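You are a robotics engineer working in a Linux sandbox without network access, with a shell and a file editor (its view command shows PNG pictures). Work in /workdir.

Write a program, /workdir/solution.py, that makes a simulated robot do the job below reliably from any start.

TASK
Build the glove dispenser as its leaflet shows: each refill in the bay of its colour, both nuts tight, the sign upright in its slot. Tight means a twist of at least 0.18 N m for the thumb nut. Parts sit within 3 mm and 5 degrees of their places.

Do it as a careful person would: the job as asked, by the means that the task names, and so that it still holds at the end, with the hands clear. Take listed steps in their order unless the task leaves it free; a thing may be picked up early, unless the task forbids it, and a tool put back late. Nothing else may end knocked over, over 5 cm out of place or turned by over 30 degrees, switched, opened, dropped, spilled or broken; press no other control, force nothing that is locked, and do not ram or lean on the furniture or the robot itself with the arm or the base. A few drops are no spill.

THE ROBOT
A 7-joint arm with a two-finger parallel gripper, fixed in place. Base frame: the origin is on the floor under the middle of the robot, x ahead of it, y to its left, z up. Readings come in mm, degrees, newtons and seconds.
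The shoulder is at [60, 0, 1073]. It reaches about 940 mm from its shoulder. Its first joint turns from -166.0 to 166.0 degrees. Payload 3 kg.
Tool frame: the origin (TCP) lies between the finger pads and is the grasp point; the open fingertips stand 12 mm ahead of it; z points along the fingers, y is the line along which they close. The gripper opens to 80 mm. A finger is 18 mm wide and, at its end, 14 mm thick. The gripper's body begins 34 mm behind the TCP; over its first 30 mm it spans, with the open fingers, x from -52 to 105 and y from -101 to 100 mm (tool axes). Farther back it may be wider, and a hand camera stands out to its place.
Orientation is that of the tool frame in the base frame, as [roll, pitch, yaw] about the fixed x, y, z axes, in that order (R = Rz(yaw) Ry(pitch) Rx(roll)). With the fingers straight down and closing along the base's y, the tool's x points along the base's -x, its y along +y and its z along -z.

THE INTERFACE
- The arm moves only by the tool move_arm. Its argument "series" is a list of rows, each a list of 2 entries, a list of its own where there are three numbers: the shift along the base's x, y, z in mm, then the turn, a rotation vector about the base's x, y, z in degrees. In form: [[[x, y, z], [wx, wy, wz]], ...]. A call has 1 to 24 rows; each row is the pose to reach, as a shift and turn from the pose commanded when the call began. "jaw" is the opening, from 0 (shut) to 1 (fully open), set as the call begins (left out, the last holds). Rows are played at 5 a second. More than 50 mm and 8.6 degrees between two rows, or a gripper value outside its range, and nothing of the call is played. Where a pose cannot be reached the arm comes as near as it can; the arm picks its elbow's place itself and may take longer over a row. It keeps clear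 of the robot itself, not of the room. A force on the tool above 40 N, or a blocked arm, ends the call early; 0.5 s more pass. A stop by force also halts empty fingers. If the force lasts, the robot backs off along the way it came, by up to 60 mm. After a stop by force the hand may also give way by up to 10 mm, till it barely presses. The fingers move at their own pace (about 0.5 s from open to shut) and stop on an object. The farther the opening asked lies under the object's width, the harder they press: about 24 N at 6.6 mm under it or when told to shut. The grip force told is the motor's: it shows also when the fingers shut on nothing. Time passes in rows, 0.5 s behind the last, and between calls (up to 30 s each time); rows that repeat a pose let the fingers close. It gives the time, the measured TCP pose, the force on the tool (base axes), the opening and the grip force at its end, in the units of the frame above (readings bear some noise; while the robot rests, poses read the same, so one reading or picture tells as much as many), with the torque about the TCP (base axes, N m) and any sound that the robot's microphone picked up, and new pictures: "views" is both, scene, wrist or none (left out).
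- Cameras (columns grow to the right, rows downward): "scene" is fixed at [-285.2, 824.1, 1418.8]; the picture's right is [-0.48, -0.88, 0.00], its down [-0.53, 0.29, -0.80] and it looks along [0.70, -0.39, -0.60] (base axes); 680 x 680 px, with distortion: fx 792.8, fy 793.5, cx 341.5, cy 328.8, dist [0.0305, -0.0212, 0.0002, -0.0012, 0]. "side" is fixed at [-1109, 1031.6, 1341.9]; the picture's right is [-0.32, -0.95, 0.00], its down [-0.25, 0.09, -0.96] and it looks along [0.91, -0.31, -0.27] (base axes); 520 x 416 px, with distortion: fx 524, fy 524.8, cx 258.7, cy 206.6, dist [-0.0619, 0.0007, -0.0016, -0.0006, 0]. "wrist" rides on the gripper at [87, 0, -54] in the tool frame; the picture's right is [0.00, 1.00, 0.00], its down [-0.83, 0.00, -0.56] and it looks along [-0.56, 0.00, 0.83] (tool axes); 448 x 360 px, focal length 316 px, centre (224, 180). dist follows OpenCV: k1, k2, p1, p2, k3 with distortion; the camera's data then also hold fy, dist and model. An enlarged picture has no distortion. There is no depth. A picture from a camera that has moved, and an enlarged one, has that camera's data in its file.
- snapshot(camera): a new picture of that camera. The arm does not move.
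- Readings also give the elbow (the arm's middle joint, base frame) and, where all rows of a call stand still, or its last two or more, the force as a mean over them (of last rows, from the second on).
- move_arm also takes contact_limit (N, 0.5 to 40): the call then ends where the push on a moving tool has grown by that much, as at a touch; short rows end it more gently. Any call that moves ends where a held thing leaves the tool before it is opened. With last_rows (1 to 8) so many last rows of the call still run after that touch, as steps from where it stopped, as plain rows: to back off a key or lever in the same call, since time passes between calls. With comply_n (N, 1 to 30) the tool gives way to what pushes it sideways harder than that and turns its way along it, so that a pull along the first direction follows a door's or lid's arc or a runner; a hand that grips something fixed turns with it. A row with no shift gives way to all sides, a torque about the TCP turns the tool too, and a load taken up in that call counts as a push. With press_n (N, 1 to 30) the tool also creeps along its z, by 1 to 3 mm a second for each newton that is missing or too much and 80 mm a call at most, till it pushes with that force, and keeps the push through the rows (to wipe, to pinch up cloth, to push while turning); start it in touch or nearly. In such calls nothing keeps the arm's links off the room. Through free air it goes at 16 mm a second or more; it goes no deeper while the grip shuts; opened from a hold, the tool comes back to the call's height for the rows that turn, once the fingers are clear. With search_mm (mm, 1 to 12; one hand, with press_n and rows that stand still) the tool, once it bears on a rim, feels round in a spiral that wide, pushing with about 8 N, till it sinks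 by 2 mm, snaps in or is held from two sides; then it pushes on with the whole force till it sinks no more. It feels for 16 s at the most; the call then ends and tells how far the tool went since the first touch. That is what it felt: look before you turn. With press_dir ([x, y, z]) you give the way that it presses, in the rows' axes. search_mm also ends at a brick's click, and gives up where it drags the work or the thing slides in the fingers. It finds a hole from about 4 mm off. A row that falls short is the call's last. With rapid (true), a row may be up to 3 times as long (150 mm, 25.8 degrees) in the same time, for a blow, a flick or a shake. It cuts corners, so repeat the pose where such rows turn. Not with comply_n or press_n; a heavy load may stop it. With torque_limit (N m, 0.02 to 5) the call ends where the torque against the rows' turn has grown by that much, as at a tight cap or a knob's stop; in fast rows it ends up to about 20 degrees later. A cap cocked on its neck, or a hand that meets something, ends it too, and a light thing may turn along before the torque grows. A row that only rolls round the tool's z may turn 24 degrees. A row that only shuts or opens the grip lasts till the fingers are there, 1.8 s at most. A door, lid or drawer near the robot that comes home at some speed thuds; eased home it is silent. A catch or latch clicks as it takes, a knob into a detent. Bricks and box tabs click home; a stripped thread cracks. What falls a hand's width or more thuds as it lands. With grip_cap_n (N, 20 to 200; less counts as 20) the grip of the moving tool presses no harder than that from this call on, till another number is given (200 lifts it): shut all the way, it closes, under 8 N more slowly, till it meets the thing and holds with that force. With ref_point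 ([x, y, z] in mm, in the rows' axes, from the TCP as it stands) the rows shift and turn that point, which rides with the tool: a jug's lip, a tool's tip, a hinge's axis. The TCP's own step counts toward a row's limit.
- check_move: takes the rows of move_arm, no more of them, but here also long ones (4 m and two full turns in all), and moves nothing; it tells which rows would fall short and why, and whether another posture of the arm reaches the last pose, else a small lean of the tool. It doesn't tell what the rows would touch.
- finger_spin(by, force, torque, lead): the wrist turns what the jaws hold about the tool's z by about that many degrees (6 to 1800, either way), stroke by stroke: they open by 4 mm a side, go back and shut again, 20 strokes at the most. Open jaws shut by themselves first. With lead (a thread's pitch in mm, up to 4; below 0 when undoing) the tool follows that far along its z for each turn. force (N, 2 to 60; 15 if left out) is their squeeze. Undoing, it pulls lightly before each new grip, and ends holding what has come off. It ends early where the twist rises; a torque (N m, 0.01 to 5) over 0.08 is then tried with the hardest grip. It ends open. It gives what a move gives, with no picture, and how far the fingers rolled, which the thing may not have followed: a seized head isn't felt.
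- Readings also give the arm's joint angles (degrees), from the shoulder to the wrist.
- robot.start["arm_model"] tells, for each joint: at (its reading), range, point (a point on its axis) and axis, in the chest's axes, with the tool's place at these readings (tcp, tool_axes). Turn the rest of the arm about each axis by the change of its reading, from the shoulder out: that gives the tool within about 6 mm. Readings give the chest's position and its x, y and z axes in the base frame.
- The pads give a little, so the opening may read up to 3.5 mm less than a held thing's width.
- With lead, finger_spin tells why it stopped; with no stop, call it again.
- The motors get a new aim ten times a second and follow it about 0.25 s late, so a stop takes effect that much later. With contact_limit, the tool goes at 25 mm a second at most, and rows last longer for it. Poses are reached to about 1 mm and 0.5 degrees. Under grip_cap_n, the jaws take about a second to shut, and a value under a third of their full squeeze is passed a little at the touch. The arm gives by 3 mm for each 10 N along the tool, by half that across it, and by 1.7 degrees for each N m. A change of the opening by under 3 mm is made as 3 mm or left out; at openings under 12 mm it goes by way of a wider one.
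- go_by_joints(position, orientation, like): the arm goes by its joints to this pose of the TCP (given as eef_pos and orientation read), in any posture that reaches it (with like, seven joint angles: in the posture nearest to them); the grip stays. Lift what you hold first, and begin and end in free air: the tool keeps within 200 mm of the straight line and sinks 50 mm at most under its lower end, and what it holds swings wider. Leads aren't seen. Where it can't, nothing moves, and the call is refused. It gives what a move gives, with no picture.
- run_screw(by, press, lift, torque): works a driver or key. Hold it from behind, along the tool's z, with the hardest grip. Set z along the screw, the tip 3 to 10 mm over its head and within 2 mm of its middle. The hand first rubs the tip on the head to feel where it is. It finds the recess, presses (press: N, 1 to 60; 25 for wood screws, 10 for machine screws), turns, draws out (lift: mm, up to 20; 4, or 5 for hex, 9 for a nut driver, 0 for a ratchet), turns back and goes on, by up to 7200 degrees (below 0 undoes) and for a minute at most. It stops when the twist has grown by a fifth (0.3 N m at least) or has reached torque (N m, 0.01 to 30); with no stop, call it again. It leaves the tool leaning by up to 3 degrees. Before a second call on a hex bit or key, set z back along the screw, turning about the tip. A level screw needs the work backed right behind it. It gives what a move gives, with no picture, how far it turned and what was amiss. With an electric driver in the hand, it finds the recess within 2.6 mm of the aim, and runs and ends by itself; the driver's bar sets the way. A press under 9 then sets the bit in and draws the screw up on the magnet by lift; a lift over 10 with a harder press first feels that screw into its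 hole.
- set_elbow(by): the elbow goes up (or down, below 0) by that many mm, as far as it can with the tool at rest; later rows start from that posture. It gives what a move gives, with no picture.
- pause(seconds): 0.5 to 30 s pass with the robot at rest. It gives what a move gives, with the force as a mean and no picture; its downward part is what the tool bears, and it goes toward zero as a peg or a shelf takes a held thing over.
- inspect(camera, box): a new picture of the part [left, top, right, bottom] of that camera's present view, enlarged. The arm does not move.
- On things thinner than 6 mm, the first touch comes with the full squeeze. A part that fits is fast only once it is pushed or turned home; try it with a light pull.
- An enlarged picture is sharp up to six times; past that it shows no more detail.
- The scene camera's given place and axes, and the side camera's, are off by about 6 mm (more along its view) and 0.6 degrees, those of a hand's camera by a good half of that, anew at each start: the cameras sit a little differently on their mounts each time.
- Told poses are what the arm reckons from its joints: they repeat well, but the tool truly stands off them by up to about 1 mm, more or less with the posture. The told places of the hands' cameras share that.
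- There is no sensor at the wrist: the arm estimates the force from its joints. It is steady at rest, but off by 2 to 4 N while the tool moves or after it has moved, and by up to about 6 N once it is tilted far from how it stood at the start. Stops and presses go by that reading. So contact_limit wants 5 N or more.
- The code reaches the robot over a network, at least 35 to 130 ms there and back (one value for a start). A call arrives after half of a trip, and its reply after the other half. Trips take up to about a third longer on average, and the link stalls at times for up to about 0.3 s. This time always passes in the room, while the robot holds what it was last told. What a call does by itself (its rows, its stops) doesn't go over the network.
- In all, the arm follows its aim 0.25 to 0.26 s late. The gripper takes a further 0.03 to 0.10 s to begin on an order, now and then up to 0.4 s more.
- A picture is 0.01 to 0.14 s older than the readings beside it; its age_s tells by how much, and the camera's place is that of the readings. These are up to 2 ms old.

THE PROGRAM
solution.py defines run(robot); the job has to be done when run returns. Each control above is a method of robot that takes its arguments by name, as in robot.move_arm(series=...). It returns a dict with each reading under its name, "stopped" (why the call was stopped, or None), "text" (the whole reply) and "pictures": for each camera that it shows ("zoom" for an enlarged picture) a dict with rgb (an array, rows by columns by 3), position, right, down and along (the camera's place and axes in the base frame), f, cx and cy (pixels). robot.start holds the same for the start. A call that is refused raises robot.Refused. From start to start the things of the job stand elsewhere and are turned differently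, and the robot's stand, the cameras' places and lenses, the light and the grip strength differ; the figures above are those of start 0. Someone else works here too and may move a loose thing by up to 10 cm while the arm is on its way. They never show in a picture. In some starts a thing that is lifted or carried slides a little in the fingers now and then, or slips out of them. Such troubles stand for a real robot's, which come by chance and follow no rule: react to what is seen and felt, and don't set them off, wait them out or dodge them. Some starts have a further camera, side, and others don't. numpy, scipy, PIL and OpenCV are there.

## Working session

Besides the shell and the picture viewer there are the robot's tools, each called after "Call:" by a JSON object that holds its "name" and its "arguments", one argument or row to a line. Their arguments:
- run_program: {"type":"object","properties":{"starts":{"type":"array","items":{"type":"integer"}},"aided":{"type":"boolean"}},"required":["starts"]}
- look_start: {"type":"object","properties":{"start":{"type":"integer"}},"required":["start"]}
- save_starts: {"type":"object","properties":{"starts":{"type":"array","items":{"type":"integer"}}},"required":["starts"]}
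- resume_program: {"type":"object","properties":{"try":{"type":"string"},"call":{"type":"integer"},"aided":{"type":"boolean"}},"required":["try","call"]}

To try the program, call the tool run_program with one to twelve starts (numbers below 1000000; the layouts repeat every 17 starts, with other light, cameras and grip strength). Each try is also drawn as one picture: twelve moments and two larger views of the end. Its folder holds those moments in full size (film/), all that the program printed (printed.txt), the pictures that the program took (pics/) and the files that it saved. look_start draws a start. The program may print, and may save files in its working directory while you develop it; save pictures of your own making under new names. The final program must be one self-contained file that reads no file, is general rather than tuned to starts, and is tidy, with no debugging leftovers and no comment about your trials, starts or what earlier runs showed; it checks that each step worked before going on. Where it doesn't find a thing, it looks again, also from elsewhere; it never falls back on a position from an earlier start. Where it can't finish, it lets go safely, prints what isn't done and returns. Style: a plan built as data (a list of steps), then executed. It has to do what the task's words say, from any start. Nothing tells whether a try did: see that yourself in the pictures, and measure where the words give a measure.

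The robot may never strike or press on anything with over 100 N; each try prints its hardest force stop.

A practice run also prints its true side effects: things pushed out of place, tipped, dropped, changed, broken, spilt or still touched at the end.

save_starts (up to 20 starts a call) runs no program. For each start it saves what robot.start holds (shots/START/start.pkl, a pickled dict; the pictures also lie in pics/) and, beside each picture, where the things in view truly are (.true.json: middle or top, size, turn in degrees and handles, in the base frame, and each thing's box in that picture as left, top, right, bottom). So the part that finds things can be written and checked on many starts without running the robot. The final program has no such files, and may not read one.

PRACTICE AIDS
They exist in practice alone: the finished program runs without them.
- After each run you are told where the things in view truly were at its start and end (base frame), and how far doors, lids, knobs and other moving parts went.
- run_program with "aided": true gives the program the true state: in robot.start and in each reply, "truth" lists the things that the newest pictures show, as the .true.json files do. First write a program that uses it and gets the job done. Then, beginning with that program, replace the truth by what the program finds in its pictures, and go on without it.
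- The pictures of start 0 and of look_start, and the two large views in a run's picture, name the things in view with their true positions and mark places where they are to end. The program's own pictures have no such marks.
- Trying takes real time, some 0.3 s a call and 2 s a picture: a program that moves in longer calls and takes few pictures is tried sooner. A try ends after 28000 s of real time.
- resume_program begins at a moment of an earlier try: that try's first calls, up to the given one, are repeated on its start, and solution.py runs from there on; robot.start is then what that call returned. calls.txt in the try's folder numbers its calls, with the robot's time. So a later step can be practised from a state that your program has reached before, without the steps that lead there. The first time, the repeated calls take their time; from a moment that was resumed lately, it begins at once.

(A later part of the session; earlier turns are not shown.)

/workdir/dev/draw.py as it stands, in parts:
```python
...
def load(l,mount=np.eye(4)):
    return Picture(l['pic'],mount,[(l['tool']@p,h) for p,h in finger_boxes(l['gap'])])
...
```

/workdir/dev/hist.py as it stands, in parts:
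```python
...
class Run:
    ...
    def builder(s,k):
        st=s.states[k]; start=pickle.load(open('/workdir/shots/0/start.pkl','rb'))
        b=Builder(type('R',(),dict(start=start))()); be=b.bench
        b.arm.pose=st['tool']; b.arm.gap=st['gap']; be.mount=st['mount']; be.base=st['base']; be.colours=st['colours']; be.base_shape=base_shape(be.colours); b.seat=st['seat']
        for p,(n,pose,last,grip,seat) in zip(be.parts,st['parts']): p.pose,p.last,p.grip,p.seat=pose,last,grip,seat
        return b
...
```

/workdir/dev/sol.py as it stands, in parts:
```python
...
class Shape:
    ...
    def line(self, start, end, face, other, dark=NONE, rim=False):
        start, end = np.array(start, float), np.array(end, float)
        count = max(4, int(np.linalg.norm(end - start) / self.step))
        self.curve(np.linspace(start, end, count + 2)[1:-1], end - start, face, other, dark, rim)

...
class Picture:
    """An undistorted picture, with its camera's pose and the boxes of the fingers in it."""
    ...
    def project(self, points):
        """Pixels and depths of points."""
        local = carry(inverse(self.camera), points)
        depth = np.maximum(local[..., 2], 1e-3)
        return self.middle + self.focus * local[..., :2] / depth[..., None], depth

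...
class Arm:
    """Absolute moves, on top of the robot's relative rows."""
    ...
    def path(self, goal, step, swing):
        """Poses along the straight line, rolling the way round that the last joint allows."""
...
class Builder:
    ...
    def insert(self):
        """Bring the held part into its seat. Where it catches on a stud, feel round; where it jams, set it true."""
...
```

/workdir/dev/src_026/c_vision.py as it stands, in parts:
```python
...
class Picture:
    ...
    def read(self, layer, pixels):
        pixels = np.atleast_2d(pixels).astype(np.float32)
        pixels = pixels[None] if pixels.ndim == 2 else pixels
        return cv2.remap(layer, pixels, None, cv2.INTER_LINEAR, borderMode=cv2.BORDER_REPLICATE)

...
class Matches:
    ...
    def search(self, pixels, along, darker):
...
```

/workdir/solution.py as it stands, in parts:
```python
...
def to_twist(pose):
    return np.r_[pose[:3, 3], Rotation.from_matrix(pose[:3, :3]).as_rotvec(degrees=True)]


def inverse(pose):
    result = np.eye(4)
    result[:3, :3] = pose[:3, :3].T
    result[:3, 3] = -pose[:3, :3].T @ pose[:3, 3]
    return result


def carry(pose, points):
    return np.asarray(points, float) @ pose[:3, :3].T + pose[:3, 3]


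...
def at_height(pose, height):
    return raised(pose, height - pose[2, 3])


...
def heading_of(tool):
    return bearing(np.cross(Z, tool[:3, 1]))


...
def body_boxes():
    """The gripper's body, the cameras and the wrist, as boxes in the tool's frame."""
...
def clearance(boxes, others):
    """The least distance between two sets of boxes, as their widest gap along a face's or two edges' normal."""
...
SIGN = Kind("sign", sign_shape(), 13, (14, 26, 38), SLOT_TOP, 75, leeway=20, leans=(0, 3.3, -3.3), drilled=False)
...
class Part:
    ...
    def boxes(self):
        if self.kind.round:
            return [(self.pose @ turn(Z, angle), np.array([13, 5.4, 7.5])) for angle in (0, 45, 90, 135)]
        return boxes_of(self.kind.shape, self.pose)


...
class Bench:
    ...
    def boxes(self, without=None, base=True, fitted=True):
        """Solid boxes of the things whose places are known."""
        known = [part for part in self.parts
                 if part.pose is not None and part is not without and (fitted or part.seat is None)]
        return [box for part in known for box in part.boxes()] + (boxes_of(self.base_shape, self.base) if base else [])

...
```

```bash
cd /workdir && grep -v '^\s*$' runs/026_start30/printed.txt | sed 's/  */ /g' | cut -c1-230 | grep -n "met something" -B24 -A8 | head -60; echo ------; grep -v '^\s*$' runs/026_start26/printed.txt | sed 's/  */ /g' | cut -c1-330 | grep -n "#362 " -B16 -A14
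```

```text
604- #394 t602 pause {'seconds': 0.5} -> [383.7, 587.9, 979.8] F[0.3, -0.1, 1.2] g79.8/0.1 q7 72.6 ez 1316 
605- FIT72 refit_base x1 sup 0.81 col 0.95 seen 0.46 moved [-0.75 1.34 -0.4 0.01 0.04 -0.5 ] at [441.1 470.69 730.77] yaw -49.87 pics [395]
606- FIT73 seen_in_seat x1 sup 0.59 col 1.00 seen 1.00 moved [-0.1 -0.12 0.38 -0.02 0.29 -0. ] at [404.31 582.28 821.78] yaw -49.87 pics [395]
607- SEAT thumb nut [-0.1 -0.12 0.38 -0.02 0.29 -0. ]
608-> fit right thumb nut
609-> survey
610- PARTS [('thumb nut', [645.1, 222.2, 731.3]), ('sign', [731.6, 312.8, 790.5])]
611- GRASP thumb nut cost 1.51 gap 44.0 grip [-0. 0. 9.5] pitch 0 posture [167.37 -69.21] [168.42 70.45]
612-> take thumb nut
613-> surround thumb nut
614- GRASP thumb nut cost 1.51 gap 44.0 grip [-0. 0. 9.5] pitch 0 posture [167.37 -69.21] [168.42 70.45]
615- TRUE marker pen [1042.0, 306.0, 729.0] -42.0 0
616- #396 t607 move_a 16 [[261.4, -365.7, -89.0], [6.7, -9.9, 109.8]] {'jaw': 1.0} -> [645.2, 222.5, 891.1] F[1.6, 1.3, 2.6] g79.8/0.1 q7 -69.3 ez 1320 
617- #397 t608 move_a 4 [[-0.1, -0.3, -90.3], [-0.2, -0.1, -0.0]] {'jaw': 1.0} -> [645.3, 222.0, 800.4] F[2.0, 0.4, 1.3] g79.8/0.0 q7 -68.7 ez 1279 
618- #398 t610 pause {'seconds': 0.5} -> [645.3, 222.0, 800.6] F[2.0, 0.4, 1.3] g79.8/0.0 q7 -68.7 ez 1279 
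619- FIT74 see_loose x9 sup 0.85 col 1.00 seen 1.00 moved [ 0.87 0.1 -0.22 -0.21 0.18 0. ] at [645.93 222.32 731.06] yaw -0.00 pics [399, 400]
620- GRASP thumb nut cost 1.75 gap 44.0 grip [-0. 0. 9.5] pitch 0 posture [166.5 -69.23] [168.42 70.45]
621- #401 t612 move_a 4 [[0.6, 0.3, -42.0], [-0.1, 0.4, 0.1]] {'jaw': 0.55} -> [645.4, 223.1, 758.5] F[0.4, 0.5, 1.9] g43.8/0.0 q7 -68.3 ez 1254 
622- #402 t613 pause {'seconds': 0.5} -> [645.5, 223.1, 758.7] F[0.3, 0.5, 1.9] g43.8/0.0 q7 -68.3 ez 1254 
623- FIT75 see_loose x7 sup 0.85 col 1.00 seen 1.00 moved [ 0.13 0.06 -0.05 -0.03 0.13 -0. ] at [646.06 222.38 731.01] yaw -0.00 pics [403, 404]
624- #405 t614 move_a 2 [[0.3, -0.4, -0.0], [0.0, 0.0, 0.0]] -> [646.0, 222.3, 758.7] F[0.5, -0.6, 1.3] g43.8/0.1 q7 -68.2 ez 1253 
625- TRUE gloves sign [729.0, 317.0, 791.0] 48.0 6
626- #406 t616 move_a 4 [[-0.0, -0.0, -18.2], [0.0, 0.0, 0.0]] {'contact_limit': 7} -> [646.5, 222.1, 748.9] F[3.0, 0.1, 2.4] g43.8/0.2 q7 -68.3 ez 1248 stopped in row 4: the force on the tool changed by as much as was asked; the comm
627- TEXT wrist_torque: [-0.27, 0.23, -0.21] | stopped in row 4: the force on the tool changed by as much as was asked; the commanded pose now lies on the row's line, as far along as the tool got
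628:! surround: Trouble the fingers met something on their way round the thumb nut
629-> recover
630- #407 t617 pause {'seconds': 0.5} -> [646.3, 222.2, 749.2] F[2.6, -0.2, 1.4] g43.8/0.0 q7 -68.4 ez 1247 
631- #408 t618 pause {'seconds': 0.5} -> [646.2, 222.2, 749.1] F[2.6, -0.2, 1.4] g43.8/0.0 q7 -68.4 ez 1247 
632- #409 t622 move_a 18 [[0.0, 0.0, 141.7], [0.0, 0.0, 0.0]] -> [645.8, 222.2, 890.5] F[0.7, -0.9, 1.7] g43.8/0.0 q7 -68.4 ez 1319 
633-> fit right thumb nut
634-> survey
635- #410 t625 move_a 11 [[-60.4, -22.2, 130.3], [-12.3, 8.3, -69.1]] {'jaw': 1.0} -> [585.7, 200.0, 1021.1] F[-1.0, -0.3, 1.7] g79.8/0.1 q7 -0.8 ez 1362 
636- #411 t626 pause {'seconds': 0.5} -> [585.8, 200.0, 1020.8] F[-1.1, -0.3, 1.6] g79.8/0.0 q7 -0.9 ez 1361 
------
561- #355 t572 move_a 2 [[0.0, 0.0, 0.0], [0.0, 0.0, 0.0]] {'jaw': 0.47} -> [261.8, 278.6, 830.9] F[-0.1, 0.3, -0.7] g38.7/0.0 q7 98.4 ez 1389 
562- #356 t575 move_a 10 [[0.0, 0.0, 0.0], [0.1, 1.1, 129.4]] -> [261.8, 279.2, 831.5] F[0.8, 0.5, -0.1] g38.7/0.2 q7 -31.2 ez 1390 
563-> follow_nut thumb nut
564- #357 t576 pause {'seconds': 0.5} -> [261.9, 279.1, 831.5] F[0.5, 0.5, 0.0] g38.7/0.0 q7 -31.1 ez 1390 
565- #358 t577 pause {'seconds': 0.5} -> [261.8, 279.1, 831.5] F[0.8, 0.4, -0.1] g38.7/0.0 q7 -31.1 ez 1390 
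566- FIT72 see_loose x1 sup 0.88 col 1.00 seen 1.00 moved [-0.5 0.87 0.57 -0.09 -0.01 -0. ] at [260.22 278.52 822.3 ] yaw 72.89 pics [359, 360]
567- #361 t579 move_a 2 [[0.0, 0.0, 0.3], [0.6, -0.1, -0.0]] -> [261.8, 279.1, 831.6] F[0.4, 0.5, 0.2] g38.7/0.1 q7 -31.9 ez 1390 
568- HEIGHT follow_nut 0.6343262020026259
569- TRUE dispenser base [329.0, 360.0, 774.0] 71.0 0
570- TRUE side cheek [292.0, 258.0, 768.0] -110.0 0
571- TRUE side cheek [365.0, 463.0, 768.0] -109.0 0
572- TRUE blue glove refill [309.0, 303.0, 768.0] -109.0 0
573- TRUE green glove refill [329.0, 361.0, 768.0] -109.0 0
574- TRUE orange glove refill [349.0, 417.0, 768.0] -109.0 0
575- TRUE keeper bar [287.0, 375.0, 810.0] 71.0 0
576- TRUE thumb nut [251.0, 272.0, 822.0] -58.0 0
577: #362 t602 finger {'by': 516, 'force': 60, 'torque': 0.35, 'lead': 1.0} -> [250.5, 272.7, 829.8] F[-1.3, 0.5, 2.7] g25.2/25.0 q7 119.1 ez 1387 the force on the tool passed its limit at 67 N (the readings are from after the stop); the commanded pose is now the measured one
578- TEXT wrist_torque: [-0.22, 0.15, 0.17] | stops so far: 1, the hardest at 67 N | stopped: the force on the tool passed its limit at 67 N (the readings are from after the stop); the commanded pose is now the measured one | fingers rolled: 146.0 | strokes: 4
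579- #363 t603 move_a 2 [[0.0, 0.0, 0.0], [0.0, 0.0, 0.0]] {'jaw': 0.47} -> [250.5, 272.6, 829.8] F[-0.3, 1.0, 0.5] g38.1/0.1 q7 119.1 ez 1387 
580- #364 t606 move_a 12 [[0.0, 0.0, 0.0], [-0.1, 0.5, 150.1]] -> [250.5, 272.7, 829.5] F[-0.3, 0.3, -0.4] g38.1/0.1 q7 -19.1 ez 1390 
581-> follow_nut thumb nut
582- #365 t607 pause {'seconds': 0.5} -> [250.6, 272.6, 829.5] F[-0.2, 0.3, -0.3] g38.1/0.1 q7 -19.0 ez 1390 
583- FIT73 see_loose x9 sup 0.36 col 0.51 seen 0.97 moved [ 4.87 3.5 -2.11 0.06 0.33 -0. ] at [258.31 284.19 818.35] yaw 72.89 pics [366, 367]
584-! follow_nut: BaseMoved the thumb nut is not where it was
585-> recover
586- #368 t609 pause {'seconds': 0.5} -> [250.5, 272.6, 829.5] F[-0.1, 0.2, -0.3] g38.1/0.0 q7 -19.0 ez 1390 
587- #369 t611 move_a 8 [[0.0, 0.0, 61.8], [0.0, 0.0, 0.0]] -> [250.1, 273.5, 891.7] F[0.0, 0.1, -0.4] g38.1/0.1 q7 -35.5 ez 1384 
588-> follow_base
589-> find_base
590- #370 t614 move_a 11 [[-171.2, 101.2, 195.3], [0.2, -0.3, -67.5]] {'jaw': 1.0} -> [79.1, 374.5, 1086.7] F[0.7, 0.5, -0.4] g79.5/0.2 q7 60.3 ez 1339 
591- SPOT (0.8, np.float64(0.61), array([322.41, 356.66, 741.52]), 71.04)
```

```bash
cd /workdir && grep -h -B8 -A1 " finger {" runs/026_start2[3-8]/printed.txt | grep -E "finger \{|fingers rolled|move_a 2 .*q7" | sed 's/  */ /g' | awk '/move_a/{last=$0} /finger \{/{match(last,/q7 [-0-9.]+/); a=substr(last,RSTART,RLENGTH); match($0,/q7 [-0-9.]+/); b=substr($0,RSTART,RLENGTH); printf "%s %s -> %s  by %s ", $1,a,b,$5} /rolled/{match($0,/fingers rolled.*/); print substr($0,RSTART,60)}' | head -40
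cd dev && python - <<'E'
from hist import *
r=Run('026_start30'); b=r.builder(75); st=r.states[75]
tool=at_height(st['tool'],749); sign=[p for p in b.bench.parts if p.kind is SIGN][0]
print(to_twist(sign.pose), r.info[75]['true']['gloves sign'])
for y in (-75,0,75):
    print(carry(inverse(tool)@sign.pose,[0,y,67.5]))
print(clearance([(tool@p,h) for p,h in body_boxes()], sign.boxes()), heading_of(tool))
E
grep -n "TRUE gloves sign" ../runs/026_start30/printed.txt; grep -h -A3 "check_move" ../runs/003_start6/printed.txt ../runs/003_start6/solution.py | head -30
```

```text
[731.65 312.76 790.52   0.05  -0.49 138.56] (array([733., 313., 791.]), 48.0, 0.0)
[-145.68 -135.79 -108.99]
[ -89.38  -86.25 -108.72]
[ -33.07  -36.71 -108.45]
5.213843166268205 -90.1
10:   TRUE gloves sign [733.0, 313.0, 791.0] 48.0 0
625:   TRUE gloves sign [729.0, 317.0, 791.0] 48.0 6
809:   TRUE gloves sign [725.0, 321.0, 792.0] 49.0 0
812:   TRUE gloves sign [724.0, 321.0, 816.0] 49.0 0
815:   TRUE gloves sign [724.0, 321.0, 953.0] 49.0 0
817:   TRUE gloves sign [496.0, 519.0, 952.0] 130.0 0
824:   TRUE gloves sign [495.0, 516.0, 830.0] 130.0 0
826:   TRUE gloves sign [495.0, 516.0, 824.0] 130.0 0
828:   TRUE gloves sign [495.0, 516.0, 816.0] 130.0 0
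832:   TRUE gloves sign [495.0, 516.0, 827.0] 130.0 0
834:   TRUE gloves sign [498.0, 518.0, 829.0] 130.0 0
842:   TRUE gloves sign [500.0, 517.0, 828.0] 130.0 4
844:   TRUE gloves sign [500.0, 517.0, 823.0] 130.0 4
853:   TRUE gloves sign [500.0, 516.0, 817.0] 130.0 4
855:   TRUE gloves sign [499.0, 518.0, 804.0] 130.0 1
859:   TRUE gloves sign [499.0, 518.0, 800.0] 130.0 1
    r=robot.check_move(series=[[[400,400,-200],[0,0,0]],[[0,0,0],[0,0,-170]]]); print(r)
    for yaw in (220,150,90,300):
        p,R=aim(c,yaw,330)
        r=a.go(p,R); print(yaw,p.round(1),r['eef_pos'],r['orientation'],r['joint angles'],r['contact_force'],r['time_s'])
```

```bash
cd /workdir && python - <<'E'
import sys,pickle; sys.path.insert(0,'dev')
from sol import *
ims=[]
for s in (0,3,5,8):
    st=pickle.load(open(f'shots/{s}/start.pkl','rb'))
    arm=Arm(type('R',(),dict(start=st))())
    for cam in ('scene','side'):
        if cam not in st['pictures']: continue
        p=Picture(st['pictures'][cam]); k=3 if cam=='side' else 1
        c=p.project(carry(arm.pose,[0,0,-110]))[0]
        if not (0<c[0]<p.size[0]+30 and 0<c[1]<p.size[1]): continue
        im=cv2.resize((255*(st['pictures'][cam]['rgb'][...,::-1]/255.)**.7).astype(np.uint8),None,fx=k,fy=k,interpolation=cv2.INTER_CUBIC)
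        for pose,half in body_boxes():
            cs=np.array(list(itertools.product((-1,1),repeat=3)))
            px=(p.project(carry(arm.pose@pose,cs*half))[0]+.5)*k
            for i in range(8):
                for j in range(i):
                    if abs(cs[i]-cs[j]).sum()==2: cv2.line(im,tuple(px[i].astype(int).tolist()),tuple(px[j].astype(int).tolist()),(0,255,0),1)
        im=cv2.copyMakeBorder(im,300,300,300,300,0); c=(c*k+300).astype(int)
        ims.append(im[c[1]-250:c[1]+250,c[0]-200:c[0]+200]); print(s,cam,st['orientation'],st['joint angles'])
cv2.imwrite('v/wr.png',np.hstack(ims[:4]))
E
grep -h " finger {" -A1 runs/026_start2[3-8]/printed.txt | sed 's/  */ /g' | grep -oE "'by': [0-9]+|q7 [-0-9.]+|fingers rolled.*" | paste - - - | head -30; grep -h "rows\|posture" runs/003_start6/printed.txt | cut -c1-900 | head
```

```text
0 scene [179.9, 0.2, 179.9] [51.4, -19.1, 45.6, 137.5, 15.9, 57.1, 86.6]
0 side [179.9, 0.2, 179.9] [51.4, -19.1, 45.6, 137.5, 15.9, 57.1, 86.6]
3 scene [-180.0, 0.0, 180.0] [62.1, -26.4, 38.1, 148.2, 19.7, 54.9, 85.6]
3 side [-180.0, 0.0, 180.0] [62.1, -26.4, 38.1, 148.2, 19.7, 54.9, 85.6]
5 scene [180.0, 0.0, 180.0] [15.0, -23.0, 1.6, 153.0, 0.8, 50.1, 15.9]
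5 side [180.0, 0.0, 180.0] [15.0, -23.0, 1.6, 153.0, 0.8, 50.1, 15.9]
8 scene [-180.0, 0.0, -180.0] [5.0, -7.1, 0.4, 135.2, 0.1, 51.9, 5.3]
8 side [-180.0, 0.0, -180.0] [5.0, -7.1, 0.4, 135.2, 0.1, 51.9, 5.3]
{'stopped': None, 'text': 'would fall short: row 1, 2 (row 1: the arm is stretched; short by 241.0 mm and 0.0 degrees; another posture of the arm reaches the last pose)', 'would fall short': 'row 1, 2 (row 1: the arm is stretched; short by 241.0 mm and 0.0 degrees; another posture of the arm reaches the last pose)', 'truth': [{'name': 'dispenser base', 'centre': [469.0, 513.0, 774.0], 'size': [240.0, 174.0, 108.0], 'yaw': -49.0, 'tilt': 0, 'foot_top_z': [720.0, 828.0]}, {'name': 'side cheek', 'centre': [178.0, 633.0, 760.0], 'size': [18.0, 120.0, 73.0], 'yaw': -43.0, 'tilt': 0, 'foot_top_z': [724.0, 797.0]}, {'name': 'side cheek', 'centre': [236.0, 579.0, 760.0], 'size': [18.0, 120.0, 73.0], 'yaw': -43.0, 'tilt': 0, 'foot_top_z': [724.0, 797.0]}, {'name': 'blue glove refill', 'centre': [265.0, 765.0, 760.0], 'size': [40.0, 116.0, 72.0], 'yaw': -43.0, 'tilt': 0, 'foot_top_z': [724.0, 796.
```

View /workdir/v/wr.png

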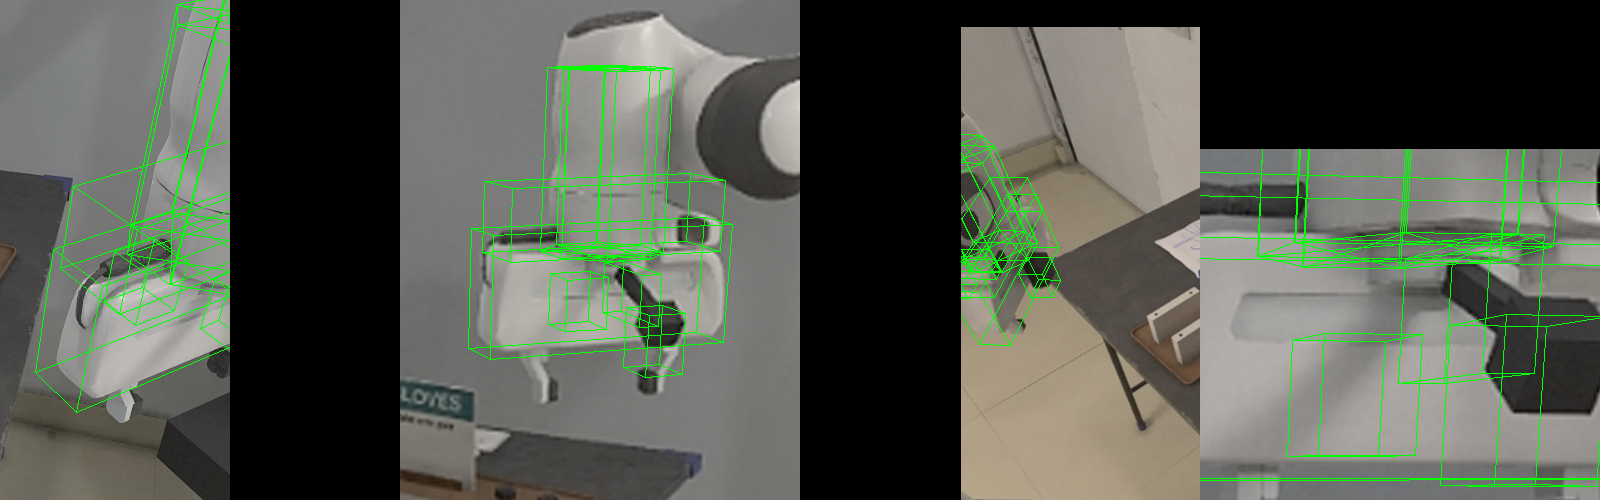

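```bash
cd /workdir && python - <<'E'
import re,glob
for f in sorted(glob.glob('runs/02[56]_start*/printed.txt')):
    L=open(f).read().splitlines(); q=None; out=[]
    for i,l in enumerate(L):
        m=re.search(r'q7 (\S+)',l)
        if re.search(r' finger +\{',l):
            by=re.search(r"'by': (\d+)",l)[1]; t=L[i+1]
            r=re.search(r'fingers rolled: (\S+) \| strokes: (\d+)',t)
            out.append(f"{q:.0f}>{float(m[1]):.0f} by{by} r{float(r[1]):.0f}/{r[2]}" if r else f"{q}>{m[1]} {t[-80:]}")
        if m: q=float(m[1])
    if out: print(f[5:16],' | '.join(out))
E
sed -n 1,200p runs/026_start26/printed.txt >/dev/null; grep -E " finger +\{" -A1 runs/026_start26/printed.txt | sed 's/  */ /g' | cut -c1-420
```

```text
025_start11 -67>117 by1800 r1090/7 | -17>120 by1410 r1050/7 | -20>119 by1800 r1060/7 | -16>119 by1607 r1040/7 | -16>99 by648 r648/6
025_start12 -42>119 by1800 r1080/7 | -18>119 by1451 r1050/7 | -34>120 by1800 r1070/7 | -20>119 by1387 r1050/7
025_start13 -66>119 by1800 r1110/7 | -16>119 by1350 r1050/7 | -21>119 by1800 r1050/7 | -17>119 by1497 r1050/7
025_start14 -20>118 by1800 r1050/7 | -17>119 by1638 r1050/7 | -17>74 by623 r85/3 | -22>117 by1800 r1050/7 | -16>119 by1611 r1050/7 | -17>62 by584 r84/3
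025_start15 -21>119 by1800 r1060/7 | -17>119 by1228 r1050/7 | -60>108 by1800 r1070/7 | -20>111 by1329 r1040/7
025_start18 -20>119 by1800 r1070/7 | -18>119 by1368 r1050/7 | -17>-32 by511 r332/7 | -64>108 by1800 r1070/7 | -22>102 by1260 r1030/7 | -24>-23 by180 r1/2
025_start19 -21>119 by1800 r1060/7 | -16>118 by1602 r1050/7 | -15>-30 by669 r154/4 | -21>119 by1800 r1060/7 | -17>118 by1607 r1050/7 | -16>55 by696 r63/3
025_start20 -22>118 by1800 r1070/7 | -16>119 by1397 r1050/7 | -17>118 by510 r510/4 | -61>113 by1800 r1070/7 | -19>103 by1528 r1030/7 | -21>-53 by553 r325/7
025_start21 -60>111 by1800 r1080/7 | -21>100 by1438 r1030/7 | -60>-48 by590 r1/2 | -60>-46 by656 r2/2 | -60>-46 by709 r15/2 | -60>12 by656 r76/4 | -60>-41 by690 r12/2 | -60>-42 by646 r17/2 | -60>-41 by705 r17/2
025_start9/ -30>92 by1800 r1030/7 | -28>93 by1499 r1020/7 | -31>-60 by475 r27/2 | -20>119 by1800 r1080/7 | -16>119 by1315 r1050/7
026_start23 -66>115 by1800 r1090/7 | -17>112 by1262 r1040/7 | -21>116 by1800 r1050/7 | -16>118 by1669 r1050/7 | -17>-24 by674 r168/4
026_start24 -20>119 by1800 r1070/7 | -16>118 by1366 r1050/7 | -63>104 by1800 r1070/7 | -23>101 by1669 r1030/7 | -23>58 by630 r64/3
026_start25 -20>119 by1800 r1080/7 | -17>118 by1275 r1050/7 | -24>118 by1800 r1040/7 | -17>112 by1423 r1040/7 | -21>-4 by352 r17/2
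026_start26 -32>98 by1800 r1030/7 | -33>98 by1607 r1030/7 | -32>119 by516 r146/4 | -20>118 by1800 r1080/7 | -15>119 by1428 r1050/7
026_start27 -52>119 by1800 r1090/7 | -16>119 by1462 r1050/7 | -51>119 by1800 r1090/7 | -18>118 by1465 r1050/7
026_start28 -63>119 by1800 r1110/7 | -17>113 by1494 r1040/7 | -20>119 by1800 r1060/7 | -16>119 by1672 r1050/7 | -17>50 by615 r64/3
026_start29 -37>120 by1800 r1080/7 | -17>119 by1509 r1050/7 | -17>-27 by507 r47/2 | -36>118 by1800 r1070/7 | -18>119 by1394 r1050/7
026_start30 -67>118 by1800 r1100/7 | -16>118 by1487 r1050/7 | -21>118 by1800 r1050/7 | -16>119 by1649 r1050/7 | -16>64 by809 r85/3
026_start31 -22>116 by1800 r1060/7 | -16>119 by1458 r1050/7 | -21>-19 by440 r0/2 | -21>117 by1800 r1050/7 | -16>119 by1182 r1050/7 | -20>-19 by180 r0/2
026_start32 -20>119 by1800 r1070/7 | -17>119 by1300 r1050/7 | -60>107 by1800 r1070/7 | -19>102 by1399 r1030/7
026_start34 -67>119 by1800 r1100/7 | -17>119 by1361 r1050/7 | -21>118 by1800 r1050/7 | -16>120 by1775 r1050/7 | -17>62 by757 r63/3
 #345 t499 finger {'by': 1800, 'force': 60, 'torque': 0.35, 'lead': 1.0} -> [262.9, 279.4, 834.4] F[-0.2, 0.8, 0.5] g39.3/0.0 q7 97.5 ez 1390 
 TEXT mean force: [-0.13, 0.8, 0.49] | wrist_torque: [-0.02, -0.06, 0.1] | fingers rolled: 1030.0 | strokes: 7
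--
 #354 t571 finger {'by': 1607, 'force': 60, 'torque': 0.35, 'lead': 1.0} -> [261.8, 278.6, 830.9] F[0.1, 0.2, -0.8] g38.7/0.1 q7 98.4 ez 1389 
 TEXT mean force: [0.08, 0.24, -0.73] | wrist_torque: [0.11, -0.03, -0.02] | fingers rolled: 1030.0 | strokes: 7
--
 #362 t602 finger {'by': 516, 'force': 60, 'torque': 0.35, 'lead': 1.0} -> [250.5, 272.7, 829.8] F[-1.3, 0.5, 2.7] g25.2/25.0 q7 119.1 ez 1387 the force on the tool passed its limit at 67 N (the readings are from after the stop); the commanded pose is now the measured one
 TEXT wrist_torque: [-0.22, 0.15, 0.17] | stops so far: 1, the hardest at 67 N | stopped: the force on the tool passed its limit at 67 N (the readings are from after the stop); the commanded pose is now the measured one | fingers rolled: 146.0 | strokes: 4
--
 #488 t820 finger {'by': 1800, 'force': 60, 'torque': 0.35, 'lead': 1.0} -> [322.6, 476.8, 833.5] F[-0.7, 0.7, 0.9] g39.3/0.1 q7 118.4 ez 1321 
 TEXT mean force: [-0.61, 0.66, 0.6] | wrist_torque: [-0.13, -0.11, 0.02] | stops so far: 1, the hardest at 67 N | fingers rolled: 1080.0 | strokes: 7
--
 #499 t897 finger {'by': 1428, 'force': 60, 'torque': 0.35, 'lead': 1.0} -> [322.1, 477.6, 832.1] F[-1.6, 0.8, 0.5] g39.3/0.0 q7 118.8 ez 1316 
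 TEXT mean force: [-1.48, 0.83, 0.47] | wrist_torque: [-0.09, -0.18, 0.14] | stops so far: 1, the hardest at 67 N | fingers rolled: 1050.0 | strokes: 7
```

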